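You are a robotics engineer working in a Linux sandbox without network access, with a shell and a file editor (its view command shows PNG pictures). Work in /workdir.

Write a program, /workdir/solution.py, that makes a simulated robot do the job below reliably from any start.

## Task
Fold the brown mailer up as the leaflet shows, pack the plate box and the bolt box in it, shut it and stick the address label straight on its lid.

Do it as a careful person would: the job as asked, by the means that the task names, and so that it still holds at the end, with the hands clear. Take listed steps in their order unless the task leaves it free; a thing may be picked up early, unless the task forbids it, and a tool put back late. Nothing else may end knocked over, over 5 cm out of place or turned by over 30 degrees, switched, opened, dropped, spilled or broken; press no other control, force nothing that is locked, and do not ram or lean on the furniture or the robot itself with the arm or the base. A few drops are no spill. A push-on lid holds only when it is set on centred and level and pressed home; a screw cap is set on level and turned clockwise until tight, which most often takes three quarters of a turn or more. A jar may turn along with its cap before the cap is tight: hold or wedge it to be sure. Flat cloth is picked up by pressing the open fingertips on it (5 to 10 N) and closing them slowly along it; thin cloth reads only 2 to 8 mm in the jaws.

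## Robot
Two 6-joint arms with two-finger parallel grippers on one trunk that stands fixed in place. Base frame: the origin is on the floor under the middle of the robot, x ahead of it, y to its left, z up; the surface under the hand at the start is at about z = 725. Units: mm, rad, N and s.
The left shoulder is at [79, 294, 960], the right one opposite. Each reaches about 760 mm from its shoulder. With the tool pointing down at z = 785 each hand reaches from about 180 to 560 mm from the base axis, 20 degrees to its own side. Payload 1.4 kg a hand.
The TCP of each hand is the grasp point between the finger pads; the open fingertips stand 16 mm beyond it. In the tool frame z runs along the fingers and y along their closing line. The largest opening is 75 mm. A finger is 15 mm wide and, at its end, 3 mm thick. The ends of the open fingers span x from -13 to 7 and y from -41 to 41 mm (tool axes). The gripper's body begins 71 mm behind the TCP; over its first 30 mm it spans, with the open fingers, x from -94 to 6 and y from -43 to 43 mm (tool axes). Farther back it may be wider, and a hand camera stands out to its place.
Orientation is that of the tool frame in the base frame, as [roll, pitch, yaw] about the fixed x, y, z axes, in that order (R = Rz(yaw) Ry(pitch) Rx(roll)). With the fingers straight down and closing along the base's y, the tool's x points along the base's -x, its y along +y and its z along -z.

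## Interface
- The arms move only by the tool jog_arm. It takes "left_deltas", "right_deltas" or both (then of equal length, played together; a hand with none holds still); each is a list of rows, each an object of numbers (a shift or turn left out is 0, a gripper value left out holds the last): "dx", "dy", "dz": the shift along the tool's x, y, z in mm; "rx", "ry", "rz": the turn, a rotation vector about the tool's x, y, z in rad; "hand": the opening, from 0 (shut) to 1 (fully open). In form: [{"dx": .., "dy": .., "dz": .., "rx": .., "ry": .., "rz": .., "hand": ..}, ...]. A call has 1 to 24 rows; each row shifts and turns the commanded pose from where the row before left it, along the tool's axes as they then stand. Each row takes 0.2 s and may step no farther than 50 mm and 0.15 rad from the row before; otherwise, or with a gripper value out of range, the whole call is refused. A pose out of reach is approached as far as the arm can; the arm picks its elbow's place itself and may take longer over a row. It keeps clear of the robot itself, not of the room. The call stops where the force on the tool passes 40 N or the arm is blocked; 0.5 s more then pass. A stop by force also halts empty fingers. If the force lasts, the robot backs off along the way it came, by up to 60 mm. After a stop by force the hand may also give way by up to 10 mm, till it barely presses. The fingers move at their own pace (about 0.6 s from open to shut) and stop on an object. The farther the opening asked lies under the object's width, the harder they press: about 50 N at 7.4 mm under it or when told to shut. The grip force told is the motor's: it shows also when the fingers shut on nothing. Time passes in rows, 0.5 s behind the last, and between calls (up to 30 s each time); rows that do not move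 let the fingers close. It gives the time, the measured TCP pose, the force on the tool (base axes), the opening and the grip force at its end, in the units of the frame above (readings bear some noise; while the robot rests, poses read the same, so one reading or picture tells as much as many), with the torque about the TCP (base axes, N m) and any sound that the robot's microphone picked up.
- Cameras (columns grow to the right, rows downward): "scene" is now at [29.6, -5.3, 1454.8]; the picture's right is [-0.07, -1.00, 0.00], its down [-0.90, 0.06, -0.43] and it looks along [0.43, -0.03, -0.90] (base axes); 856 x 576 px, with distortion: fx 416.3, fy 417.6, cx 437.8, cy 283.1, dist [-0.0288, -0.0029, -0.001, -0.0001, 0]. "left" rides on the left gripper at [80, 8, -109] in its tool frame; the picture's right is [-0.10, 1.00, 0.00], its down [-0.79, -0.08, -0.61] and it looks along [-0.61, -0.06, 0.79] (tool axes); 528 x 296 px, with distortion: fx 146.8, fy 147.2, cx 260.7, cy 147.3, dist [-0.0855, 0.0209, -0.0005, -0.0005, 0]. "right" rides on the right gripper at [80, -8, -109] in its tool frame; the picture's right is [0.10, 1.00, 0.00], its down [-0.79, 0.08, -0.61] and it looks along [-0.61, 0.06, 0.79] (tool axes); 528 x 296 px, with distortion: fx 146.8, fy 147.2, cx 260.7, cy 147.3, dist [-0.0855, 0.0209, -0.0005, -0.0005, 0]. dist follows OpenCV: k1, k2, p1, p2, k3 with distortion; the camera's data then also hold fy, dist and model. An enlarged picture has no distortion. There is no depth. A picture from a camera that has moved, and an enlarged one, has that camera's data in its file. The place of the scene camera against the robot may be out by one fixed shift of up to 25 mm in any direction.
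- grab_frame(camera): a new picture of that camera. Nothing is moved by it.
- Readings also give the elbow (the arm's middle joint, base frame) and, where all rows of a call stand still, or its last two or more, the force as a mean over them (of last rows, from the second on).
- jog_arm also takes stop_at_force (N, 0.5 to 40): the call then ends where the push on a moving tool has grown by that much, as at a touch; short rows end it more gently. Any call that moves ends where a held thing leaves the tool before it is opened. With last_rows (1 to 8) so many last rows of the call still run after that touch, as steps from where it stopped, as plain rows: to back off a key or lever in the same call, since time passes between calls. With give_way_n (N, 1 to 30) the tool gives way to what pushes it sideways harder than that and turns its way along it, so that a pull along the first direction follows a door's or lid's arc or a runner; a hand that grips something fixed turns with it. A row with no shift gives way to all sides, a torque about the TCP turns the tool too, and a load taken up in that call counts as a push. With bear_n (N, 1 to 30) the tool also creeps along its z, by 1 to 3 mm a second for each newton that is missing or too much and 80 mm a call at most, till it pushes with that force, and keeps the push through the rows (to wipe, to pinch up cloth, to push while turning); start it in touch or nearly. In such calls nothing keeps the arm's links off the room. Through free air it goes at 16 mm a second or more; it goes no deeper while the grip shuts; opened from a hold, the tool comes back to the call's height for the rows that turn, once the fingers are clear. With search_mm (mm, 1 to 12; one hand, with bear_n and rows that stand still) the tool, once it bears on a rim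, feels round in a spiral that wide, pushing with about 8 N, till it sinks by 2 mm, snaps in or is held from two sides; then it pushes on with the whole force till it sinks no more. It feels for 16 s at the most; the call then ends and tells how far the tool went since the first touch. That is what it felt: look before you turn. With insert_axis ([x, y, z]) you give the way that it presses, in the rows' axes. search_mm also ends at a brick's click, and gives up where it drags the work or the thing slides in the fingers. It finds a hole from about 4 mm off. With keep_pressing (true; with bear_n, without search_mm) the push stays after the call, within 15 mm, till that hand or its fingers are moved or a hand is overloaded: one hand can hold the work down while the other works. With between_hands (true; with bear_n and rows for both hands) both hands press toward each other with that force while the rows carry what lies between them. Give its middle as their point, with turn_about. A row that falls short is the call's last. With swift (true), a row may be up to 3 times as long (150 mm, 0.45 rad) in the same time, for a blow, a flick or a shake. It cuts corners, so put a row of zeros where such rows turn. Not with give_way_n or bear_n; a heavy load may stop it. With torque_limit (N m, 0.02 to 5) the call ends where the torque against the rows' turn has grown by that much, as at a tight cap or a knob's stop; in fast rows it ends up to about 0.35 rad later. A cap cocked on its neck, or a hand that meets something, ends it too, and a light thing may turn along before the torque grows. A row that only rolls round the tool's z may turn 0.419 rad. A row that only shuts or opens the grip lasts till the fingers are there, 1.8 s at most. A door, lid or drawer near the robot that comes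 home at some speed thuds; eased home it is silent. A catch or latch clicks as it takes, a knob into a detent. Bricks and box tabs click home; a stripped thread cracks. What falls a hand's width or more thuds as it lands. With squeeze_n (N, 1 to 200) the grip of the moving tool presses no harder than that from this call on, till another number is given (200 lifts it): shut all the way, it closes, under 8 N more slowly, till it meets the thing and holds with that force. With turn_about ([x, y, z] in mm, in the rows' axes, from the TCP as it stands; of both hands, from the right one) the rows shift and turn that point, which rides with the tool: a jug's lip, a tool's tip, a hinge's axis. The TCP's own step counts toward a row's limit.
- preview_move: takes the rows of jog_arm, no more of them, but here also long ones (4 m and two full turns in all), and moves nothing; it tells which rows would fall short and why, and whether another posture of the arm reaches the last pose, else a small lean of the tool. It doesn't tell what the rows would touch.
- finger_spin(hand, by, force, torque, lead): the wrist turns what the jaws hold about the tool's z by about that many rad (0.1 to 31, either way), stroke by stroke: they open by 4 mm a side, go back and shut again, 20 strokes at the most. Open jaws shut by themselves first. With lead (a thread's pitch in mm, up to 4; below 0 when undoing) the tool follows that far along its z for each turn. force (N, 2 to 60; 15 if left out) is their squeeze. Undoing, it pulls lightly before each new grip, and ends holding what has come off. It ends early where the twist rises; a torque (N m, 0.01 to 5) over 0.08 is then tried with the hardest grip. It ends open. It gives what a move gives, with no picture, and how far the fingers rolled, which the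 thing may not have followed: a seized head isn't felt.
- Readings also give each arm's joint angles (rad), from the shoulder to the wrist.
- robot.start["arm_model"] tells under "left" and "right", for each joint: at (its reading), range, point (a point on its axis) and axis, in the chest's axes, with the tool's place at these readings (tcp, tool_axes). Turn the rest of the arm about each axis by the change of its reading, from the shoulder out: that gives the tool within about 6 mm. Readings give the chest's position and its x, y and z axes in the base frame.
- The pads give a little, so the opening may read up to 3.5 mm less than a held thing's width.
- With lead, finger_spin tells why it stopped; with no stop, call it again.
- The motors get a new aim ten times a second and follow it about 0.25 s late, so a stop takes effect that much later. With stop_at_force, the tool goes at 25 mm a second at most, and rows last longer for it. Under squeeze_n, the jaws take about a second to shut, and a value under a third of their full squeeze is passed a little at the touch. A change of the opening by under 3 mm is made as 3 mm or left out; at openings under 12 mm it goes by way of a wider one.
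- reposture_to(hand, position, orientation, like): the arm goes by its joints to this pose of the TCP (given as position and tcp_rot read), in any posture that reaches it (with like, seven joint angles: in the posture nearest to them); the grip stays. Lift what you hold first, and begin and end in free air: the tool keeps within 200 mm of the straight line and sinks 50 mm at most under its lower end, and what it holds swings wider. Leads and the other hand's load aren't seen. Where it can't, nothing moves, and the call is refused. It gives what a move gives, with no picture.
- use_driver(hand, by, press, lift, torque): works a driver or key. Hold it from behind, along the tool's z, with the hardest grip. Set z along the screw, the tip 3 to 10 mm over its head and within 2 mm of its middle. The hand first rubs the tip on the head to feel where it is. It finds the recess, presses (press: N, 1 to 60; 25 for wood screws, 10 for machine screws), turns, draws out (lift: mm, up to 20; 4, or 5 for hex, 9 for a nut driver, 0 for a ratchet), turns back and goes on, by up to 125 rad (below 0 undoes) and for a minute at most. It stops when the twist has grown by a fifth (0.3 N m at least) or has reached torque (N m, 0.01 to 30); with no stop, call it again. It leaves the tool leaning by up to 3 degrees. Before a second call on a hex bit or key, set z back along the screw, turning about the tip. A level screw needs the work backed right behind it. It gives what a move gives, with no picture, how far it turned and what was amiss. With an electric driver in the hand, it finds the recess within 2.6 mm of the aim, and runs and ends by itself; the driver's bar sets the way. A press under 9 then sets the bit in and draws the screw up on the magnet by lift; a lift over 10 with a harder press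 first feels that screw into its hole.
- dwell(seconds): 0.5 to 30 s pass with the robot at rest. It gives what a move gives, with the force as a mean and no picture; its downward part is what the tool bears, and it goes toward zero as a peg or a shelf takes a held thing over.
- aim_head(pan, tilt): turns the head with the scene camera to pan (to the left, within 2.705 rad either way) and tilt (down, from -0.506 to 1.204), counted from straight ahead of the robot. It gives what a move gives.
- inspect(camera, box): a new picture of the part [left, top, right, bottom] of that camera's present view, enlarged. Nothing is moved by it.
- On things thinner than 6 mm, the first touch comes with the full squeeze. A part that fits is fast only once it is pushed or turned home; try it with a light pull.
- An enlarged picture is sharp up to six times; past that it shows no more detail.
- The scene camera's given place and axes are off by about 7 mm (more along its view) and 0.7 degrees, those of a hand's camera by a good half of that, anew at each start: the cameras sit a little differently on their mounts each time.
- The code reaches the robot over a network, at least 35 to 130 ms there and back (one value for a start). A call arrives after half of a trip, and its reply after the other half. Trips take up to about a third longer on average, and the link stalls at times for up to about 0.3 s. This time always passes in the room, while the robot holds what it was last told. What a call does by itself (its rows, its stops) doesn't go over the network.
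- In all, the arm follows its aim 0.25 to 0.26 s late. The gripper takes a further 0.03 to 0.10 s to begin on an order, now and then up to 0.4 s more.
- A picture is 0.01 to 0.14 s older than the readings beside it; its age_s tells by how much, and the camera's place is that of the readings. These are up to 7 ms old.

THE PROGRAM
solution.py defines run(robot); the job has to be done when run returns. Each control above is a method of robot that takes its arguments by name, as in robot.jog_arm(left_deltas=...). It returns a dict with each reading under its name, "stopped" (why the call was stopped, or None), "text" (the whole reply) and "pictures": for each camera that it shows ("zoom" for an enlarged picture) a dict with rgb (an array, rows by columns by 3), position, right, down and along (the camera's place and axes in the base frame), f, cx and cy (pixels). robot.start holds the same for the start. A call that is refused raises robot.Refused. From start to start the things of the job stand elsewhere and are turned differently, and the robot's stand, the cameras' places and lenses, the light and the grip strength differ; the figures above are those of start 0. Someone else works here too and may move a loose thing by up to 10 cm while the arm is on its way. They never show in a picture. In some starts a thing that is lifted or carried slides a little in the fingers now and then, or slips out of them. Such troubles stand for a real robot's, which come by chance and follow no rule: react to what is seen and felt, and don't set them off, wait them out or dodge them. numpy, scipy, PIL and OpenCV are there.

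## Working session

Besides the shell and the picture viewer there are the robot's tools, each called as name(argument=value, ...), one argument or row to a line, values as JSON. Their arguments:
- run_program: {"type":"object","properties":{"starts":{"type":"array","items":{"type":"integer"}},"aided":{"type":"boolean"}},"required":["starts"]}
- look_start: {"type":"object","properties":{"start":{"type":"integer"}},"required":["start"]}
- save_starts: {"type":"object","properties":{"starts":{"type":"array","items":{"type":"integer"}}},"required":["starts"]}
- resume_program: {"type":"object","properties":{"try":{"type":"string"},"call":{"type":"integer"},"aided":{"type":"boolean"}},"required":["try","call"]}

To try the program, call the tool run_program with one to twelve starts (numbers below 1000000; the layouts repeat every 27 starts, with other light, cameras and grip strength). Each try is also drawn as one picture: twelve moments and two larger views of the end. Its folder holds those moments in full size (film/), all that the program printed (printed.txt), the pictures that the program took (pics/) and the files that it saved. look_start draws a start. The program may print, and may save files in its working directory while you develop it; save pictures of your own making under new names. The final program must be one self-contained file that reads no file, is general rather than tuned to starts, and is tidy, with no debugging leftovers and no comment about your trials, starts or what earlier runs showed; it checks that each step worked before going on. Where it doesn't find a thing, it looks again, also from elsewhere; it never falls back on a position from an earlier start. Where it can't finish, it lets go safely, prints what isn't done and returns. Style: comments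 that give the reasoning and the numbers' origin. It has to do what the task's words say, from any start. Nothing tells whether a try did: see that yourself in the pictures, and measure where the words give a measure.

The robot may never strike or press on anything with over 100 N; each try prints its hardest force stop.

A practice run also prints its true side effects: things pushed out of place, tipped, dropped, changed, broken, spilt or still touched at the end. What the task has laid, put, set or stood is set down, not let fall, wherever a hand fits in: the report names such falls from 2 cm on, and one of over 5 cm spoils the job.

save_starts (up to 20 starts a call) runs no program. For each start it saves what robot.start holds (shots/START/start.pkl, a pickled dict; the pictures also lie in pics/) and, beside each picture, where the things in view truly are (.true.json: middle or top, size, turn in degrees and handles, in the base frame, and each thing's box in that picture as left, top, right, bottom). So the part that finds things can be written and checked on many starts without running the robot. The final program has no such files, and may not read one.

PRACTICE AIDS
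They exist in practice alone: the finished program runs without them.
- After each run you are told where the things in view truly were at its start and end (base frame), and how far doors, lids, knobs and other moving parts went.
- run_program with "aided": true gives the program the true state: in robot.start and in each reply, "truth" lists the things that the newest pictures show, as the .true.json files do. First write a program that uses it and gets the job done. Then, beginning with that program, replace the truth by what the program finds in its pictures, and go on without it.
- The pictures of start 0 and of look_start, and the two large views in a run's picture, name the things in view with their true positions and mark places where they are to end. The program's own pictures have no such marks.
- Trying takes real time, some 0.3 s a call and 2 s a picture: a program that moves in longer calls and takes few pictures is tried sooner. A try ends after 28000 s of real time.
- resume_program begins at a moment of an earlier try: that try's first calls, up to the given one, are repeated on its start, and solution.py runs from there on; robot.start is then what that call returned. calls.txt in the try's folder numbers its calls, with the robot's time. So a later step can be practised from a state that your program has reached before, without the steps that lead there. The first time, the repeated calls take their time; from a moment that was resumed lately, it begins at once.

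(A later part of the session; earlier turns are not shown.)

```bash
cd /workdir; cat src/n_place.py
```

```text
    # ------------------------------------------------------------ holding the card down

    def holder(self, hand, panel, cost, work=(), shapes=()):
        """The best way for `hand` to stand with both fingertips on the rectangle `panel` (mailer frame), or
        None. It keeps clear of the other hand's aims `work` and of the card as it is and in all `shapes`.
        `cost` rates a spot in mm."""
        rig, (x0, x1, y0, y1), options = self.rig, panel, []
        for tilt, azimuth in itertools.product((0, 12, 24, 36), range(0, 360, 30)):
            for camera in (azimuth, azimuth + 180) if tilt else (azimuth,):
                R = pointing(azimuth, tilt, camera)
                dx, dy = np.abs(R[:2, 1]) * STANCE / 2 + 8
                if x1 - x0 > 2 * dx and y1 - y0 > 2 * dy:
                    options += [Aim((x, y, CARD), R, STANCE) for x in np.arange(x0 + dx, x1 - dx, 15)
                                for y in np.linspace(y0 + dy, y1 - dy, 5)]
        price = np.array([0.1 * cost(*a.point[:2]) + 0.35 * np.degrees(np.arccos(-a.R[2, 2])) for a in options])
        tcp, R = stack(options)
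        margin = np.minimum(rig.margin(hand, self.mailer(tcp), self.mailer.R @ R), (self.mailer(tcp)[:, 0] - self.edge - 25) / 100)
        other, work = rig.arms[OTHER[hand]], [a.placed(self.mailer) for a in work] + [rig.aims[OTHER[hand]]]
        poses = [pose for a in work for pose in ((a.tcp, a.R), other.true(*other.command(a)))]
        balls = arm_balls(other, *map(np.array, zip(*poses)), max(a.opening or 0 for a in work))
        worker = cKDTree(balls[0].reshape(-1, 3)), np.tile(balls[1], len(poses))
        cards = np.vstack([card_points({**self.angles, **shape}) for shape in ({}, *shapes)])
        tree = cKDTree(np.vstack([self.mailer(cards[cards[:, 2] > CARD + 7]), *self.things.values()]))
        best = -np.inf, None
        for i in sorted(np.flatnonzero(margin > 0.15), key=lambda i: price[i]):
            if 30 - price[i] < best[0]:
                break
            aim = options[i].placed(self.mailer)
            centres, radii = rig.balls(hand, aim, aim.opening)
            pressed = rig.arms[hand].command(aim.moved(0, force=-26 * UP))
            if rig.margin(hand, *pressed) < 0.08:
                continue
            distance, nearest = worker[0].query([centres, arm_balls(rig.arms[hand], *pressed, aim.opening)[0]], 12)
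            between = ((distance - worker[1][nearest]).min((0, 2)) - radii).min() - 3
            free = (tree.query([centres, centres + 25 * UP])[0] - radii).min() - 5
            score = min(between, 40) / 2 + 5 * min(between - 10, 0) + min(free, 20) / 2 + 5 * min(free - 7, 0) - price[i]
            best = max(best, (score, options[i]), key=lambda option: option[0])
        if best[1]:
            self.note(f"holder {hand} score {best[0]:.0f} at {best[1].point} z {best[1].R[:, 2] * 10} x {best[1].R[:, 0] * 10}")
        return best[1]

    def hold(self, hand, *wishes, force=26):
        """Holds the card down; the wishes are those of `holder`."""
        stand = self.holder(hand, *wishes)
        if stand is None:
            raise Blocked("no place to hold the card down")
        self.stand(hand, stand, force)

    def stand(self, hand, aim, force):
        self.approach(hand, aim.moved(25 * UP))
        self.rig.press(hand, aim.placed(self.mailer), force)
        self.holding = hand

    def let_go(self, hand, rise=30):
        aim, self.holding = self.rig.aims[hand], None if self.holding == hand else self.holding
        self.rig.go({hand: [aim.moved(0), aim.moved(rise * UP)]}, step=15)

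    # ------------------------------------------------------------ placing the mailer

    def space(self, frames):
        """How far (mm) the card would be from other things and from the robot's trunk, and its base from
        the table's edge, at each frame."""
        outline = frames(card_points(self.angles)[::5, None])
        gaps = self.obstacles(card=False).query(outline, distance_upper_bound=60)[0]
        # A thing has a point every 10 mm. Card within 7 mm of one is inside it; the more such card, the deeper.
        distance = np.minimum(gaps.min(0) - 3 * np.maximum((gaps < 7).sum(0) - 1, 0), outline[..., 0].min(0) - 110)
        corners = frames(np.array(list(itertools.product(BASE[:2], BASE[2:], [0])))[:, None])
        return np.minimum(np.minimum(distance, 60), corners[..., 0].min(0) - self.edge + 15)

    def rate(self, frames, work):
        """The room (mm; 100 for a radian from the arms' limits) that `work` would have with the mailer at each frame."""
        rig, card, room = self.rig, cKDTree(card_points(self.angles)), self.space(frames) + 5
        # To brush a box that is yet to be packed does no harm, so the boxes count as 6 mm lower.
        things = cKDTree(np.vstack([cloud - 6 * UP * ("box" in name) for name, cloud in self.things.items()]))
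        for hand in HANDS:
            arm = rig.arms[hand]
            if hand not in work and not self.locked:
                # It will have to hold the base down, which it can to 620 mm from its first joint.
                room = np.minimum(room, (620 - np.linalg.norm((frames(50 * SIDE[hand], 0, 0) - arm.foot)[:, :2], axis=1)) / 2)
            for step in work.get(hand, ()):
                live = np.flatnonzero(room > -15)
                aim = step.placed(frames[live])
                centres, radii = arm_balls(arm, aim.tcp, aim.R, step.opening)
                rooms = [room[live], 100 * rig.margin(hand, aim.tcp, aim.R), 100 * rig.margin(hand, *arm.command(aim)) + 4,
                         (things.query(centres, distance_upper_bound=80)[0] - radii).min(1),
                         (card.query(frames[live].local(np.swapaxes(centres[:, -LINKS:], 0, 1)), distance_upper_bound=80)[0].T - radii[-LINKS:]).min(1) + 10]
                if step.tcp[2] < 25 and step.force[2] < -5:
                    rooms.append(aim.tcp[:, 0] - self.edge - 25)
                room[live] = np.min(rooms, 0)
        return room

    def worth(self, frames, work):
        """The room for `work`, where more than 20 mm add little and less than 10 count threefold."""
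        return np.interp(self.rate(frames, work), (-100, 10, 20, 35), (-320, 10, 20, 26))

    def best_place(self, work):
        """The best frame for `work` that is not needlessly far away: its score, its worth and the frame."""
        def rated(*axes):
            x, y, yaw = np.reshape(np.meshgrid(*axes, indexing="ij"), (3, -1))
            places = Frame(np.c_[x, y, 0 * x + self.table], yaw)
            way = 0.03 * np.linalg.norm(places.origin - self.mailer.origin, axis=1) + 0.08 * np.abs(wrap(yaw - self.mailer.yaw))
            # Close to the trunk the arms are cramped and the card hangs over the table's edge.
            return places, self.worth(places, together(work, self.handle())), way + 0.3 * np.maximum(330 - x, 0)
        grid = range(310, 520, 15), range(-180, 350, 20), range(-130, -45, 8)
        places, worth, way = rated(*grid)
        # Places beyond a narrow pass between other things are second best, those cut off a last resort.
        space, detour = self.space(places), 0
        for width, price in ((8, 12), (2, 45)):
            regions = ndimage.label((space > width).reshape([*map(len, grid)]), np.ones((3, 3, 3)))[0].ravel()
            detour = detour + price * (regions != regions[np.where(space > width, way, np.inf).argmin()])
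        best = (worth - way - detour).argmax()
        steps = np.linspace(-1, 1, 7)
        places, worth, way = rated(places.origin[best, 0] + 15 * steps, places.origin[best, 1] + 20 * steps, places.yaw[best] + 8 * steps)
        return (worth - way).max() - detour[best], worth[(worth - way).argmax()], places[(worth - way).argmax()]

    def arrange(self, *works):
        """Moves the mailer, if need be, to where one of the `works` has room, and gives that work's number."""
        goal, stops = None, 0
        self.sight([name for name in SIZES if name in self.things])
        for count in range(12):
            here = np.array([self.worth(self.mailer[None], work)[0] for work in works])
            if here.max() < 14 and goal is None:
                _, best, goal = max(map(self.best_place, works[:6]), key=lambda option: option[0])
            if goal is None or here.max() > min(best - 4, 14) - count or stops > 2:
                break
            self.note(f"arrange from {self.mailer.origin[:2]} {self.mailer.yaw:.0f} worth {here} to {goal.origin[:2]} {goal.yaw:.0f} worth {best:.0f}")
            try:
                (self.drag if self.handle() else self.slide)(self.route(goal))
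            except Blocked as reason:
                self.note(f"BLOCKED arrange: {reason}")
                self.recover(reason)
                stops += 1
            self.review(place=(10, 4))
        self.note(f"arranged {self.mailer.origin[:2]} {self.mailer.yaw:.0f} worth {here}")
        if here.max() < -15:
            raise Blocked("there is no room")
        return int(here.argmax())

    def handle(self):
        """The pinch on a wall by which the box can be dragged, as work; none if it has to be slid."""
        if self.holding and self.rig.aims[self.holding].opening < 10:
            return {self.holding: [self.rig.aims[self.holding].placed(self.mailer.inverse())]}
        grips = [(hand, front_grip(hand)) for hand in ("right", "left") if len(self.locked) == 2] + [(hand, side_grip(hand)) for hand in sorted(self.locked)]
        for hand, grip in grips * int(self.bent("lid") < 45):
            if self.room(hand, [grip, grip.moved(55 * UP)], LID) > 3:
                return {hand: [grip]}
        return {}

    def hold_wall(self, hand, grip=None):
        """Lets the hand pinch a wall of the box and press it down."""
        if self.holding == hand and self.rig.aims[hand].opening < 10:
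            return
        if self.holding:
            self.release()
            self.look()
        grip = grip or (front_grip if len(self.locked) == 2 else side_grip)(hand)
        self.approach(hand, grip.moved(55 * UP))
        self.play(hand, [grip], step=12)
        self.play(hand, [grip.moved(0, 0)] * 4, squeeze_n=30)
        if self.rig.opening(hand) < 1 and not self.dry:
            raise Blocked("the wall is not between the fingers")
        # A force at the root of the fingers bends the wrist less than one at their tips.
        self.rig.go({hand: self.rig.here(hand, vec(6, 0, -25)).moved(0, 0, -14 * UP)}, step=8, squeeze_n=200)
        self.holding = hand

    def bent(self, *creases):
        return sum(self.angles.get(name, 0.0) for name in creases)

    def route(self, goal):
        """Frames that lead the mailer to `goal` past the other things. It may turn either way round."""
        start, best = self.mailer, (np.inf,)
        shifts = np.array(list(itertools.product(range(-120, 121, 15), range(-120, 121, 15), [0])), float)
        links = (np.linalg.norm(shifts[:, None] - shifts, axis=-1) / 10) ** 2
        spin = wrap(goal.yaw - start.yaw)
        for angle in [spin] + [spin - 360 * np.sign(spin)] * int(abs(spin) > 90):
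            parts = np.linspace(0, 1, int(max(abs(angle) / 10, np.linalg.norm(goal.origin - start.origin) / 25)) + 3)
            stations = [Frame(start.origin + (goal.origin - start.origin) * t + shifts, np.full(len(shifts), start.yaw + angle * t)) for t in parts]
            costs = [np.maximum(20 - self.space(f), 0) ** 2 + np.maximum(10 - self.rate(f, self.handle()), 0) ** 2 / 3 + 4 for f in stations]
            costs[0] = costs[-1] = np.where(shifts.any(1), np.inf, 0)
            chain, cost = cheapest_chain(costs, links)
            best = min(best, (cost, [f[i] for f, i in zip(stations, chain)]), key=lambda b: b[0])
        self.note(f"route cost {best[0]:.0f} space {min(self.space(f[None])[0] for f in best[1]):.0f}")
        return best[1]

    def footholds(self, hand, stroke):
        """The best ways for a shut fingertip to stand on level card while the mailer goes through the frames
        `stroke`. For each its room (mm), its spot in the mailer's frame, and its aims as one array."""
        rig, poses, spots = self.rig, panel_poses(self.angles), []
        for name, (R, t) in poses.items():
            low, high = SAMPLES[name].min(0) + 22, SAMPLES[name].max(0) - 22
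            if abs(R[2, 2]) > cos(4) and (low < high)[:2].all() and "wing" not in name:
                spots += [R @ vec(x, y, 0) + t + CARD / 2 * UP for x in (low[0], high[0]) for y in (low[1], high[1])]
        cards, things, options = card_points(self.angles), self.obstacles(card=False), []
        ways = [(0, 0), (90, 0), (0, 15), (0, 30)] + [(SIDE[hand] * a, t) for a in (45, 90) for t in (15, 30)]
        # Hands on spots close together have to lean apart.
        for spot, choice in itertools.product(spots, (ways, ways[-1:])):
            raised, best = cKDTree(np.vstack([cards[cards[:, 2] > spot[2] + 7], 999 * UP])), (-np.inf,)
            for (azimuth, tilt), camera in itertools.product(choice, (0, 180)):
                R = pointing(azimuth, tilt, azimuth + camera)
                aim = Aim(stroke(spot), np.tile(R, (len(stroke.yaw), 1, 1)), 0)
                room = min(100 * rig.margin(hand, aim.tcp, aim.R).min(), aim.point[:, 0].min() - self.edge - 15, 25)
                if room - tilt / 6 > max(best[0], 0):
                    pulling = rig.arms[hand].command(aim.moved(0, force=7 * unit(np.gradient(aim.point, axis=0)) - 13 * UP))
                    centres, radii = rig.balls(hand, aim, 0)
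                    free = np.minimum(things.query(centres)[0], raised.query(stroke.local(np.swapaxes(centres, 0, 1)))[0].T)
                    room = min(room, (free - radii).min(), 100 * rig.margin(hand, *pulling).min())
                    best = max(best, (room - tilt / 6, spot, aim), key=lambda b: b[0])
            options += [best] * int(best[0] > 2)
        return options

    def slide(self, frames):
        """Draws the mailer along the first few of `frames` by a fingertip of each hand. One hand alone cannot
        steer it, since the card rubs on the table as far out as its panels reach; it can only bring it nearer."""
        rig = self.rig
        self.release()
        self.park()
        worth = lambda left, right: min(left[0], right[0], 15) + min(np.linalg.norm(left[1] - right[1]), 280) / 8
        between = lambda left, right: gap(rig.balls("left", left[2], 0), rig.balls("right", right[2], 0)).min()
        for count in (7, 5, 3, 2, 4):
            stroke = Frame([f.origin for f in frames[:count]], [f.yaw for f in frames[:count]])
            options = {hand: self.footholds(hand, stroke) for hand in HANDS}
            pairs = sorted(itertools.product(*options.values()), key=lambda p: -worth(*p))
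            stands = next((dict(zip(HANDS, p)) for p in pairs[:400] if worth(*p) > 24 and between(*p) > 45), None)
            if stands:
                break
        else:
            singles = [{hand: option} for hand in HANDS for option in options[hand]]
            if not singles:
                raise Blocked("the mailer is out of reach")
            middle = card_points(self.angles).mean(0)
            stands = min(singles, key=lambda single: sum(np.linalg.norm(spot - middle) for _, spot, _ in single.values()))
        self.note(f"slide {len(stroke.yaw)} of {len(frames)}", *[f"{h} {p[0]:.0f} {p[1][:2]} {p[2].R[0, :, 2] * 10}" for h, p in stands.items()])
        ways = {hand: [Aim(point, aim.R[0], 0) for point in aim.point] for hand, (_, _, aim) in stands.items()}
        for hand, way in ways.items():
            self.approach(hand, way[0].moved(25 * UP).placed(self.mailer.inverse()))
        try:
            self.draw(ways, 13)
        finally:
            self.mailer = min(frames[:count], key=lambda f: sum(np.linalg.norm(f(spot) - rig.tip(hand)) for hand, (_, spot, _) in stands.items()))
        self.park()

    def draw(self, ways, force=11):
        """Stands each hand of {hand: aims} on its first aim, and draws what lies under it along the others."""
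        rig, bias, plans = self.rig, {hand: np.zeros(3) for hand in ways}, {}
        heading = lambda way: way / (np.linalg.norm(way) + 2)
        for hand, way in ways.items():
            rig.press(hand, way[0], force)
            # The joints' play takes up about 8 mm before a fingertip moves.
            plan = [(two.moved(8 * heading(two.point - one.point)), heading(two.point - one.point)) for one, two in zip(way, way[1:])]
            plans[hand] = plan + plan[-1:] * 7

        # The friction on the table, about 0.35, bends the soft arms back by 6 mm a newton. It is fed forward,
        # and what they still lag adds to the pull, up to what the fingertips' own friction can give.
        def pulling(hand, aim):
            pull = 0.35 * force * heading(lag(hand, aim)) + bias[hand]
            return aim.moved(0, force=pull * min(0.62 * force / (np.linalg.norm(pull) + 1e-9), 1) - force * UP)
        lag = lambda hand, aim: (aim.point - rig.tip(hand, aim.at)) * (1 - UP)
        for stage in zip(*plans.values()):
            rig.go({hand: pulling(hand, aim) for hand, (aim, _) in zip(ways, stage)}, step=12)
            for hand, (aim, _) in zip(ways, stage):
                bias[hand] = 0.9 * bias[hand] + 0.15 * lag(hand, aim) * (not self.dry)
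            if all(lag(hand, plan[-1][0]) @ plan[-1][1] < 2.5 and step is plan[-1] for step, (hand, plan) in zip(stage, plans.items())):
                break
        self.note("slid", *[f"miss {lag(h, plans[h][-1][0])} bias {bias[h]}" for h in ways])
        # Bent arms would shoot the load on as they lift.
        rest = {hand: rig.here(hand, way[0].at).moved(0, 0) for hand, way in ways.items()}
        rig.go({hand: [aim.moved(0, force=-force * UP), aim, aim.moved(30 * UP)] for hand, aim in rest.items()}, step=15)

    def drag(self, frames):
        """Moves the box along `frames` by the wall that a hand holds."""
        self.park()
        rig, ((hand, (grip,)),) = self.rig, self.handle().items()
        self.hold_wall(hand, grip)
        held = rig.aims[hand]
        grip = rig.here(hand, held.at).moved(0, held.opening, -3 * UP).placed(self.mailer.inverse())
        rig.go({hand: [grip.placed(frame) for frame in frames]}, step=15, swing=0.06)
        # Friction keeps the soft arm some millimetres back.
        goal = rig.aims[hand]
        for _ in range(2):
            rig.go({hand: rig.aims[hand].moved((goal.point - rig.tip(hand, goal.at)) * (1 - UP), force=goal.force)}, step=8)
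        rig.go({hand: goal.moved(0, force=held.force)}, step=8)
        self.mailer = frames[-1]

    # ------------------------------------------------------------ folding

    def play(self, hand, aims, **options):
        """Plays aims given in the mailer's frame. A hand that holds the card down leans against their push."""
        paths = {hand: [a.placed(self.mailer) for a in aims]}
        if self.holding == OTHER[hand]:
            stand = self.rig.aims[self.holding]
            paths[self.holding] = [stand.moved(0, force=stand.force * UP - 0.7 * a.force * (1 - UP))
                                   for a in paths[hand]]
        self.rig.go(paths, **options)
```

```bash
cd /workdir; cat dry.py; cat dryall.sh; sed -n 118,235p src/d_see.py
```

```text
import sys,glob,runpy,os,time
sys.path.insert(0,'/workdir')
from dev import *
class Fake:
    class Refused(Exception): pass
    def __init__(s,n):
        s.start=pickle.load(open(f'/workdir/shots/{n}/start.pkl','rb'))
        T={t['name']:t for f in glob.glob(f'/workdir/shots/{n}/pics/*.true.json') for t in json.load(open(f))['things']}
        s.start['truth']=list(T.values()); s.r=dict(s.start); s.r.pop('truth')
        s.c={h:pose(s.r,h) for h in('left','right')}; s.n=0; s.r['text']=''; s.rows=0
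    def set(s,c,w):
        s.c=dict(c)
        for h in w: s.r[h+'_gripper_width']=w[h]
    def jog_arm(s,**kw):
        s.n+=1
        for h in s.c:
            for i,w in enumerate(kw.get(h+'_deltas',[])):
                p,R=s.c[h]; d=A([w.get(a,0) for a in('dx','dy','dz')]); v=A([w.get(a,0) for a in('rx','ry','rz')])
                assert np.linalg.norm(d)<=50 and np.linalg.norm(v)<=.15
                s.c[h]=p+R@d,R@rot(v); s.r['time_s']+=.2
                if 'hand' in w: s.r[h+'_gripper_width']=75*w['hand']
            p=s.c[h][0].copy(); s.r[h+'_position']=list(p); s.r[h+'_tcp_rot']=list(Ro.from_matrix(s.c[h][1]).as_euler('xyz'))
        s.r['time_s']+=.6
        s.sq=kw.get('squeeze_n',getattr(s,'sq',0))
        if s.sq==20: s.r['left_gripper_width']=47
        return dict(s.r)
    def grab_frame(s,camera): return dict(pictures=s.start['pictures'])
    def inspect(s,camera,box): return dict(s.r,pictures={'zoom':s.start['pictures'][camera]})
    def dwell(s,seconds): s.r['time_s']+=seconds; return dict(s.r)
    def reposture_to(s,**k): return dict(s.r)
    def aim_head(s,**k): return dict(s.r)
D='/workdir/tmp/dry'+sys.argv[1]; os.makedirs(D,exist_ok=True); os.chdir(D); os.system('rm -f *'); os.environ['DRY']='1'
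f=Fake(int(sys.argv[1])); t=time.time()
try: runpy.run_path(os.environ.get('SOL','/workdir/solution.py'))['run'](f); print('dry ok',f.n,'calls',round(f.r['time_s']),'s; cpu',round(time.time()-t,1))
finally:
    import re
    pat=sys.argv[2] if len(sys.argv)>2 else 'WARN|holder|attempt [0-9][0-9]'; near={}
    for l in open('log.txt'):
        if not re.search(pat,l): continue
        m=re.match(r'NEAR (\w+):(\d+) (\w+) (.*?) (-?\d+) \[',l)
        if m: k=(m[1],m[3],m[4]); near[k]=min(near.get(k,(99,0)),(int(m[5]),int(m[2])))
        else: print(l.rstrip()[:170])
    for k,v in near.items(): print('NEAR',*k,*v)
#!/bin/bash
cd /workdir; cp solution.py tmp/sol_dry.py; mkdir -p tmp/dryout; rm -f tmp/dryout/*
export SOL=/workdir/tmp/sol_dry.py OMP_NUM_THREADS=1 OPENBLAS_NUM_THREADS=1
printf "%s\n" ${STARTS:-$(seq 0 26)} | xargs -P ${P:-2} -I{} sh -c "nice python3 dry.py {} '==|WARN|arrange|slide|route|grip|pusher cost|attempt [0-9]{3}|NEAR.*(box|feeder|leaflet)|holder' > tmp/dryout/{}.txt 2>&1"
echo done > tmp/dryout/done
CARRIES = np.zeros((len(NAMES), len(NAMES)), bool)
for _i, _name in enumerate(NAMES[1:], 1):
    CARRIES[_i] = CARRIES[NAMES.index(PANELS[_name][0])] | (np.arange(len(NAMES)) == _i)


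class Card:
    """The mailer in a given place and shape, as a camera would see it."""

    def __init__(self, frame, angles):
        poses = panel_poses(angles)
        self.frame, self.angles = frame, angles
        self.R = np.array([frame.R @ poses[name][0] for name in NAMES])
        self.t = np.array([frame(poses[name][1]) for name in NAMES])

    def cast(self, eye, rays):
        """Distances along the rays to every panel (inf for a miss), as rays by panels."""
        origin = np.einsum("pji,pj->pi", self.R, eye - self.t)
        way = np.einsum("pji,nj->npi", self.R, rays)
        distance = -origin[:, 2] / (way[..., 2] + 1e-12)
        cell = np.clip((origin[:, :2] + way[..., :2] * distance[..., None] + (250, 135)) * 2 + 0.5, 0, (999, 899)).astype(int)
        hit = CHART[np.arange(len(NAMES)), cell[..., 1], cell[..., 0]] * (distance > 0)
        return np.where(hit, distance, np.inf)

    def rim(self, view):
        """The outline points that show as edges: their numbers, places, pixels and outward normals
        in the picture, and whether other card lies behind them."""
        R = self.R[RIM_PANEL]
        points = np.einsum("nij,nj->ni", R, RIM_POINT) + self.t[RIM_PANEL]
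        out, face = np.einsum("nij,nj->ni", R, RIM_OUT), R[..., 2]
        rays = unit(points - view.eye)
        aside = unit(np.cross(rays, np.cross(face, out)) + 1e-9)
        aside *= np.sign((aside * out).sum(1, keepdims=True))
        # Of the card's two faces, the one that reaches farther out makes the outline.
        points = points + CARD / 2 * np.sign((aside * face).sum(1, keepdims=True)) * face
        length = np.linalg.norm(points - view.eye, axis=1)
        keep = np.flatnonzero(view.shows(points) & (np.abs((rays * face).sum(1)) > 0.08))
        points, aside, length, panel = points[keep], aside[keep], length[keep], RIM_PANEL[keep]
        inside = self.cast(view.eye, unit(points - 2.5 * aside - view.eye))
        inside[np.arange(len(keep)), panel] = np.inf
        outside = self.cast(view.eye, unit(points + 3 * aside - view.eye))
        behind, depth = outside.argmin(1), outside.min(1)
        flush = (np.abs(depth - length) < 12) & (np.abs((self.R[behind, :, 2] * face[keep]).sum(1)) > 0.9)
        good = (inside.min(1) > length - 5) & (depth > length - 8) & ~flush & ((behind != panel) | np.isinf(depth))
        keep, points, aside = keep[good], points[good], aside[good]
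        pixels = view.project(points)
        along = unit(view.project(points + np.cross(face, out)[keep]) - pixels + 1e-9)
        normals = along[:, ::-1] * (1, -1)
        normals *= np.sign(((view.project(points + aside) - pixels) * normals).sum(1, keepdims=True))
        return keep, points, pixels, normals, np.isfinite(depth[good])

    def edges(self, view, reach):
        """The rim, and for each of its points how edge-like the picture is along its normal (1: just so)."""
        keep, points, pixels, normals, on_card = self.rim(view)
        if not len(keep):
            return keep, points, normals, np.zeros((0, 2 * reach + 1))
        # Across a card's edge the hue falls by about 0.08 within two pixels, the light changes by 10 % or more.
        hue = -view.profiles(view.warm, pixels, normals, reach) / 0.025
        light = np.abs(view.profiles(view.light, pixels, normals, reach)) / 0.05
        return keep, points, normals, np.where(on_card[:, None], np.minimum(light, 2 + 0.1 * light), hue)

    def motion(self, keep, points):
        """How the points move with x, y, yaw and each crease angle (mm per mm or degree)."""
        axis = np.array([self.R[i] @ vec(PANELS[n][2][1], -PANELS[n][2][0], 0) for i, n in enumerate(CREASES, 1)])
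        pivot = np.array([self.R[i] @ vec(*PANELS[n][1], 0) + self.t[i] for i, n in enumerate(CREASES, 1)])
        folds = np.cross(axis, points[:, None] - pivot) * CARRIES[RIM_PANEL[keep], 1:, None]
        spin = np.cross(UP, points - self.frame.origin)[:, None]
        return np.concatenate([np.tile(np.eye(3)[:2], (len(keep), 1, 1)), np.radians(spin), np.radians(folds)], 1)


def fit_card(views, card, slack, reaches=(16, 12, 8, 5, 4, 3, 3)):
    """Fits place and shape of the card, and the cameras' poses, to the edges in the views.
    `slack` gives how uncertain each is: "place" and "camera" as (mm, degrees), creases in degrees.
    Returns the card, for each point of its outline whether it was found, and the remaining covariance."""
    mm, deg = slack.get("place", (0, 0))
    prior = [mm, mm, deg] + [slack.get(name, 0) for name in CREASES]
    own = len(prior)
    prior = np.array(prior + list(np.repeat(slack.get("camera", (0, 0)), 3)) * len(views), float) + 1e-4
    moved = np.zeros(len(prior))
    for reach in reaches:
        rows, errors, found = [], [], []
        for i, view in enumerate(views):
            keep, points, normals, strength = card.edges(view, reach)
            offset, height = peaks(strength, reach)
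            slope = view.gradient(points, normals)
            row = np.zeros((len(keep), len(prior)))
            row[:, :own] = (card.motion(keep, points) * slope[:, None]).sum(-1)
            row[:, own + 6 * i:own + 6 * i + 6] = np.c_[-slope, np.radians(np.cross(slope, points - view.eye))]
            # The outline is known to about 1 mm, and its picture to half a pixel.
            noise = np.hypot(0.5, np.linalg.norm(slope, axis=1))
            rows.append((row / noise[:, None])[height > 1])
            errors.append((offset / noise)[height > 1])
            found.append((height > 1) & (np.abs(offset) < 1.5 * noise))
        rows, errors, step = np.vstack(rows), np.concatenate(errors), np.zeros(len(prior))
        for scale in np.linspace(max(reach / 2, 1), max(reach / 6, 0.8), 4):
            # Neighbouring points err together, so four of them count as one.
            weight = 0.25 / (1 + ((errors - rows @ step) / scale) ** 2) ** 2
            normal = (rows.T * weight) @ rows + np.diag(prior ** -2.0)
            step = np.linalg.solve(normal, (rows.T * weight) @ errors - moved / prior ** 2)
        moved += step
        frame = Frame(card.frame.origin + vec(*step[:2], 0), card.frame.yaw + step[2])
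        card = Card(frame, {n: card.angles.get(n, 0.0) + d for n, d in zip(CREASES, step[3:])})
        for view, part in zip(views, step[own:].reshape(-1, 6)):
            view.move(part[:3], np.radians(part[3:]))
    return card, np.concatenate(found), np.linalg.inv(normal)


def share(found):
    """The share of an outline that was found; a short one counts for less."""
    return found.sum() / (len(found) + 10)


def likeliest(view, card, shapes):
    """The card in that of the `shapes` (angles of the same creases) which explains the view best."""
    best, carried = (-np.inf,), CARRIES[:, [NAMES.index(name) for name in shapes[0]]].any(1)
    slack = {name: 8 if name in shapes[0] else 4 for name in np.array(NAMES)[carried]}
    for shape in [{}] + shapes:
        fitted, found, _ = fit_card([view], Card(card.frame, {**card.angles, **shape}), slack, (24, 14, 8, 4, 4))
        # A chance edge lies at about 0.4 of all places; the shape that was expected wins a draw.
```

```bash
cd /workdir; cat src/c_rig.py; sed -n 240,281p src/a_base.py
```

```text
# ---------------------------------------------------------------- moving the hands

class Rig:
    """Both arms. The robot takes relative rows only, so the commanded poses are kept here."""

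    def __init__(self, robot):
        self.robot, self.reading = robot, robot.start
        chest = np.array(robot.start["chest position"], float)
        self.arms = {h: Arm(robot.start["arm_model"][h], chest) for h in HANDS}
        self.commanded = {h: self.read(h) for h in HANDS}
        self.mounts = {h: (robot.start["pictures"][h]["position"] - self.read(h)[0]) @ self.read(h)[1] for h in HANDS}
        self.aims = {h: self.here(h) for h in HANDS}
        self.clicks, self.adrift = 0, set()

    def read(self, hand):
        return (np.array(self.reading[hand + "_position"], float),
                Rotation.from_euler("xyz", self.reading[hand + "_tcp_rot"]).as_matrix())

    def pose(self, hand):
        return self.arms[hand].true(*self.read(hand))

    def camera_error(self, hand, read, errors=None):
        """The rigid motion (R, t) from where the hand's camera is said to be to where it is."""
        arm = self.arms[hand]
        errors = arm.errors if errors is None else errors
        p, R = arm.true(*read, errors)
        Q = R @ turn(np.radians(errors[12:])) @ read[1].T
        return Q, p + R @ (self.mounts[hand] + errors[9:12]) - Q @ (read[0] + read[1] @ self.mounts[hand])

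    def tip(self, hand, at=TIP):
        p, R = self.pose(hand)
        return p + R @ at

    def here(self, hand, at=TIP):
        return Aim(self.tip(hand, at), self.pose(hand)[1], at=at)

    def force(self, hand):
        """The force on the tool."""
        return np.array(self.reading[hand + "_ft_force"], float)

    def opening(self, hand):
        return self.reading[hand + "_gripper_width"]

    def squeeze(self, hand):
        return self.reading[hand + "_gripper_force"]

    def call(self, control, **arguments):
        try:
            self.reading = getattr(self.robot, control)(**arguments)
        except self.robot.Refused as reason:
            self.aims = {h: self.here(h) for h in HANDS}
            raise Blocked(reason) from None
        self.clicks += self.reading["text"].count("click")

    def rows(self, goals, step, swing):
        """Cuts the way through `goals` ({hand: (position, attitude, opening)}) into rows.
        Each comes with the commanded poses that it leads to."""
        now, rows = dict(self.commanded), []
        for goal in goals:
            start = dict(now)
            turns = {h: rotvec(start[h][1].T @ goal[h][1]) for h in goal}
            count = int(np.ceil(max(1, *(max(np.linalg.norm(goal[h][0] - start[h][0]) / step,
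                                             np.linalg.norm(turns[h]) / swing) - 1e-6 for h in goal))))
            for share in np.arange(1, count + 1) / count:
                row = {}
                for h, (end, _, opening) in goal.items():
                    p, R = start[h][0] + (end - start[h][0]) * share, start[h][1] @ turn(turns[h] * share)
                    delta = np.r_[now[h][1].T @ (p - now[h][0]), rotvec(now[h][1].T @ R)]
                    row[h] = dict(zip(("dx", "dy", "dz", "rx", "ry", "rz"), map(float, delta)))
                    if opening is not None:
                        row[h]["hand"] = float(np.clip(opening / OPEN, 0, 1))
                    now[h] = p, R
                rows.append((row, dict(now)))
        return rows

    def send(self, goals, step, swing, **options):
        """Plays `goals`. If it is stopped, it gives the reason and the goals (for both hands) that are left."""
        rows = self.rows(goals, step, swing)
        for first in range(0, len(rows), 24):
            part = rows[first:first + 24]
            self.call("jog_arm", **{h + "_deltas": [row[h] for row, _ in part] for h in part[0][0]}, **options)
            reason = self.reading["stopped"] or "".join(re.findall(r"\w+ hand out of reach.*?row \d+", self.reading["text"])[:1])
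            if reason:
                # A stop changes the commands of both hands, and so does a row that falls short.
                self.reckon()
                return reason, [{h: (*poses[h], OPEN * row[h]["hand"] if "hand" in row.get(h, ()) else None) for h in HANDS}
                                for row, poses in rows[first + int(re.search(r"row (\d+)", reason)[1]) - 1:]]
            self.commanded = part[-1][1]
        return None, []

    def go(self, paths, step=30.0, swing=0.13, **options):
        """Plays {hand: aim or list of aims} together, `step` mm and `swing` rad a row at the most."""
        paths = {h: path if isinstance(path, list) else [path] for h, path in paths.items()}
        aims = [{h: path[min(i, len(path) - 1)] for h, path in paths.items()} for i in range(max(map(len, paths.values())))]
        goals, left, stalls = [{h: (*self.arms[h].command(a), a.opening) for h, a in both.items()} for both in aims], np.inf, 0
        while True:
            reason, goals = self.send(goals, step, swing, **options)
            if not reason:
                return self.aims.update(aims[-1])
            # A pressing finger that slips on the card can jolt the force reading past its limit, and card may spring
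            # out from between the fingers. Neither is a reason to give up, unless the move gets no farther.
            hand = re.search(r"(left|right) hand", reason)[1]
            pressing = any(a.force.any() for a in [self.aims[hand], *paths.get(hand, ())])
            stalls = 0 if len(goals) < left - 1 else stalls + 1
            go_on = stalls < 3 if "held thing" in reason else not stalls and pressing and "force" in reason
            # A stop takes the load off both arms; the one that held the card down gets it back first.
            for h in HANDS:
                if self.aims[h].force[2] < -10 and (go_on or h != hand):
                    self.send([{h: (*goals[0][h][:2], None)}], 10, swing)
            if not go_on:
                self.aims = {h: self.here(h) for h in HANDS}
                raise Blocked(reason)
            step, left = min(step, 12), len(goals)

    def reckon(self):
        """Works out the hands' commands, roughly: the load that is read stems from how far each joint trails
        them. A newton of noise makes 6 mm, so several readings are taken."""
        loads = []
        for seconds in [1.5] + [0.5] * 9:
            self.wait(seconds)
            loads.append([(self.force(hand), self.reading[hand + "_wrist_torque"]) for hand in HANDS])
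        for hand, (force, torque) in zip(HANDS, np.mean(loads, 0)):
            arm, (p, R) = self.arms[hand], self.read(hand)
            q = arm.solve(p, R, False)[0]
            p0, R0, pts, axs = arm.chain(q)
            torques = np.cross(axs, p0 - pts) @ force / 1000 + axs @ torque
            p1, R1 = arm.chain(q - torques / arm.STIFFNESS / 1.06)[:2]
            self.commanded[hand] = p + p1 - p0, R1 @ R0.T @ R
        self.adrift = set(HANDS)

    def reset(self, hand):
        """Gives a hand in free air its present pose as its command, which is then known exactly again."""
        pose = self.read(hand)
        self.call("reposture_to", hand=hand, position=self.reading[hand + "_position"],
                  orientation=self.reading[hand + "_tcp_rot"], like=self.reading[hand + "_joint angles"])
        self.commanded[hand] = pose
        self.adrift.discard(hand)

    def settle(self, hand, aim):
        """Goes to an aim in free air and makes up for sag and friction. Gives a function that does so for
        other aims nearby."""
        shift, spin = np.zeros(3), np.zeros(3)
        mend = lambda a: Aim(a.point + shift, turn(spin) @ a.R, a.opening, a.force, a.at)
        for _ in range(4):
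            self.go({hand: mend(aim)}, step=15)
            miss, twist = aim.point - self.tip(hand, aim.at), rotvec(aim.R @ self.pose(hand)[1].T)
            if np.linalg.norm(miss) < 1.2 and np.linalg.norm(twist) < 0.012:
                break
            shift, spin = np.clip(shift + 0.8 * miss, -15, 15), np.clip(spin + 0.8 * twist, -0.08, 0.08)
        return mend

    def open(self, hand, width):
        """Opens the jaws without a move that could fall short. They may drop a hand that bears on them."""
        for _ in range(2):
            if not self.send([{hand: (*self.commanded[hand], width)}] * 2, 1, 1, squeeze_n=200)[0]:
                break
        self.aims[hand] = self.aims[hand].moved(0, width, self.aims[hand].force)

    def wait(self, seconds):
        self.call("dwell", seconds=seconds)

    def touch(self, hand, aim):
        """Lowers the tool point from where it is onto the surface at `aim`; gives the height read there."""
        self.go({hand: [aim.moved(12 * UP), aim.moved(-2 * UP), aim.moved(-4 * UP, force=-3 * UP)]}, step=7)
        return self.tip(hand, aim.at)[2]

    def press(self, hand, aim, force):
        """Stands the hand on `aim` with a downward force. The arm is stiff that way, so the full force is
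        fed forward from the pose read in a light touch, not from the pose aimed at."""
        self.go({hand: [aim.moved(6 * UP), aim, aim.moved(0, force=-9 * UP)]}, step=8)
        self.go({hand: self.here(hand, aim.at).moved(0, aim.opening, -force * UP)}, step=6)

    def balls(self, hand, aim=None, opening=None):
        aim = aim or self.aims[hand]
        return arm_balls(self.arms[hand], aim.tcp, aim.R, self.opening(hand) if opening is None else opening)

    def margin(self, hand, p, R):
        """How far poses are from the arm's limits (rad). The robot refuses poses with any part of the
        hand within 170 mm of the trunk's middle plane; 100 mm from there count as one radian."""
        balls = hand_balls(OPEN)
        ahead = (p[..., None, 0] + R[..., 0, :] @ balls[:, :3].T - balls[:, 3]).min(-1)
        return np.minimum(self.arms[hand].solve(p, R)[1], (ahead - 160) / 100)

    def glide(self, hand, start, end):
        """Waypoints from one aim to another with all joints turning evenly, which keeps off their limits."""
        arm = self.arms[hand]
        a, b = arm.solve(start.tcp, start.R)[0], arm.solve(end.tcp, end.R)[0]
        poses = [arm.place(q) for q in np.linspace(a, b, int(max(np.abs(b - a).max() / 0.1, np.linalg.norm(end.tcp - start.tcp) / 25)) + 2)[1:-1]]
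        return [Aim(p + R @ TIP, R, end.opening) for p, R in poses] + [end]
        return p + p1 - p0, R1 @ R0.T @ R

    def command(self, aim):
        """The pose to command so that the soft joints, once bent, give the aim's pose and force."""
        q = self.solve(aim.tcp, aim.R)[0]
        p0, R0, pts, axs = self.chain(q + np.radians(self.errors[:6]))
        levers = np.cross(axs, (aim.point - self.errors[6:9])[..., None, :] - pts)
        p1, R1 = self.chain(q + (levers * aim.force[..., None, :]).sum(-1) / 1000 / self.STIFFNESS)[:2]
        return aim.tcp + p1 - p0 - self.errors[6:9], R1 @ np.swapaxes(R0, -1, -2) @ aim.R


def hand_balls(opening):
    """Balls (x, y, z, radius; tool frame) that fill fingers, slide, motor and camera."""
    finger = [(1, 1, 13, 3), (-4, 3, 0, 6), (-2, 4, -15, 7), (-20, 4, -12, 6), (-2, 7, -32, 9),
              (-22, 7, -32, 9), (-42, 6, -32, 8)]
    balls = [(x, s * (opening / 2 + y), z, r) for x, y, z, r in finger for s in (-1, 1)]
    balls += [(x, s * (opening / 2 + 10), -58, 13) for x in (-6, -32, -58, -85) for s in (-1, 1)]
    balls += [(x, y, -86, 20) for x in (-12, -44, -76) for y in (-26, 0, 26)]
    balls += [(-44, 0, -120, 34), (-44, 0, -166, 40), (10, 0, -127, 9), (35, 0, -127, 9),
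              (60, 0, -127, 9), (86, 0, -126, 22)]
    return np.array(balls, float)


LINKS = 11       # so many of an arm's balls, the last, fill the wrist's motor and the links


def arm_balls(arm, p, R, opening, loaded=True):
    """Centres (leading shape of p, ball, 3) and radii of the balls that fill a whole arm and what it carries."""
    hand = np.vstack([hand_balls(opening), arm.load]) if loaded else hand_balls(opening)
    joints = arm.solve(p, R)[2]
    t = np.linspace(0.2, 1, 5)[:, None]
    links = [joints[..., i, None, :] * (1 - t) + joints[..., i + 1, None, :] * t for i in (0, 1)]
    shoulder, elbow, joint, wrist = np.moveaxis(joints, -2, 0)
    motor = wrist + 65 * unit(np.cross(wrist - joint, np.cross(elbow - shoulder, joint - elbow)))
    centres = p[..., None, :] + hand[:, :3] @ np.swapaxes(R, -1, -2)
    return np.concatenate([centres, motor[..., None, :]] + links, -2), np.r_[hand[:, 3], 35, np.full(10, 42.0)]


def gap(a, b):
    """The least distance between two sets of balls."""
    distance = np.linalg.norm(a[0][..., :, None, :] - b[0][..., None, :, :], axis=-1)
    return (distance - a[1][:, None] - b[1]).min((-1, -2))
```

save_starts(
  starts=[186,188],
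)

```text
shots/186: start.pkl, pics/000_scene.true.json, pics/000_right.true.json, pics/000_left.true.json
shots/188: start.pkl, pics/000_scene.true.json, pics/000_right.true.json, pics/000_left.true.json
```

```bash
cd /workdir; sed -n 1,75p src/d_see.py; cat runs/141_start188/pics/842_scene.json | head -c 600
```

```text
# ---------------------------------------------------------------- pictures

# The front edge of the plate that carries the arms (measured in scene pictures); it hides the table's near strip.
SHELF = vec(152, 0, 960)


class View:
    """A picture with its camera. `balls` are the parts of the robot that may hide things in it, as may `card`."""

    def __init__(self, picture, balls, error=(np.eye(3), np.zeros(3)), card=None):
        rgb = cv2.GaussianBlur(picture["rgb"].astype(np.float32), (0, 0), 0.7)
        total = rgb.sum(-1) + 30
        # Card differs from table and robot by its warm hue, in shadows too; its faces differ by light.
        self.rgb, self.warm, self.light = rgb, (rgb[..., 0] - rgb[..., 2]) / total, np.log(total)
        self.size = vec(rgb.shape[1], rgb.shape[0])
        u, _, v = np.linalg.svd(np.column_stack([picture[k] for k in ("right", "down", "along")]))
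        self.told = np.array(picture["position"], float), u @ v
        self.eye, self.R, self.balls = error[0] @ self.told[0] + error[1], error[0] @ self.told[1], balls
        self.focal, self.centre = vec(picture["f"], picture.get("fy", picture["f"])), vec(picture["cx"], picture["cy"])
        self.dist = np.array(picture.get("dist", np.zeros(5)), float)
        self.card = card

    def project(self, points):
        p = (points - self.eye) @ self.R
        x, y = np.moveaxis(p[..., :2] / np.maximum(p[..., 2:], 1e-3), -1, 0)
        k1, k2, p1, p2 = self.dist[:4]
        r2 = x * x + y * y
        g = 1 + np.minimum(r2, 6) * (k1 + np.minimum(r2, 6) * k2)
        bent = np.stack([x * g + 2 * p1 * x * y + p2 * (r2 + 2 * x * x), y * g + p1 * (r2 + 2 * y * y) + 2 * p2 * x * y], -1)
        return np.clip(self.centre + self.focal * bent, -9999, 9999)

    def rays(self, pixels):
        seen = (np.asarray(pixels, float).reshape(-1, 1, 2) - self.centre) / self.focal
        flat = cv2.undistortPointsIter(seen, np.eye(3), self.dist, None, None, (3, 30, 1e-6)).reshape(-1, 2)
        return unit(np.c_[flat, np.ones(len(flat))] @ self.R.T)

    def on_level(self, pixels, z):
        rays = self.rays(pixels)
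        return self.eye + rays * ((z - self.eye[2]) / rays[:, 2:])

    def sample(self, image, pixels):
        """The image's values at pixels of shape (rows, columns, 2)."""
        return cv2.remap(image, pixels.astype(np.float32), None, cv2.INTER_LINEAR, borderMode=cv2.BORDER_REPLICATE)

    def shows(self, points, margin=4):
        """Which points lie in the picture, with no part of the robot before them."""
        if len(points) > 8000:
            return np.concatenate([self.shows(part, margin) for part in np.array_split(points, len(points) // 4000)])
        pixels, sight = self.project(points), points - self.eye
        inside = ((pixels > 4) & (pixels < self.size - 5)).all(-1) & (sight @ self.R[:, 2] > 15)
        if self.eye[0] < SHELF[0]:
            inside &= np.cross(SHELF - self.eye, sight)[:, 1] < 0
        centres, radii = self.balls[0] - self.eye, self.balls[1] + margin
        far = np.linalg.norm(centres, axis=1) > radii + 12      # the camera's own housing hides nothing
        centres, radii, length = centres[far], radii[far], np.linalg.norm(sight, axis=-1)[:, None]
        along = np.clip(sight @ centres.T / length, 0, length)
        squared = (centres ** 2).sum(1) - 2 * along * (sight @ centres.T / length) + along ** 2
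        if self.card is not None:
            inside &= self.card.cast(self.eye, unit(sight)).min(1) > length[:, 0] - 5
        return inside & (squared > radii ** 2).all(1)

    def move(self, shift, rotation):
        self.eye, self.R = self.eye + shift, turn(rotation) @ self.R

    def error(self):
        """The rigid motion from where the camera was said to be to where it is now taken to be."""
        Q = self.R @ self.told[1].T
        return Q, self.eye - Q @ self.told[0]

    def gradient(self, points, normals):
        """How the points' pictures move along the picture's `normals` per mm in space."""
        steps = self.project(points[:, None] + 0.1 * np.eye(3)) - self.project(points)[:, None]
        return (steps * normals[:, None]).sum(-1) / 0.1
{"position": [36.6, 6.7, 1460.4], "right": [0.0807, -0.9967, 0.0], "down": [-0.8655, -0.0701, -0.496], "along": [0.4944, 0.04, -0.8683], "f": 432.4, "cx": 437.8, "cy": 283.1, "fy": 433.8, "dist": [-0.0288, -0.0029, -0.001, -0.0001, 0], "model": "radial", "age_s": 0.026}
```

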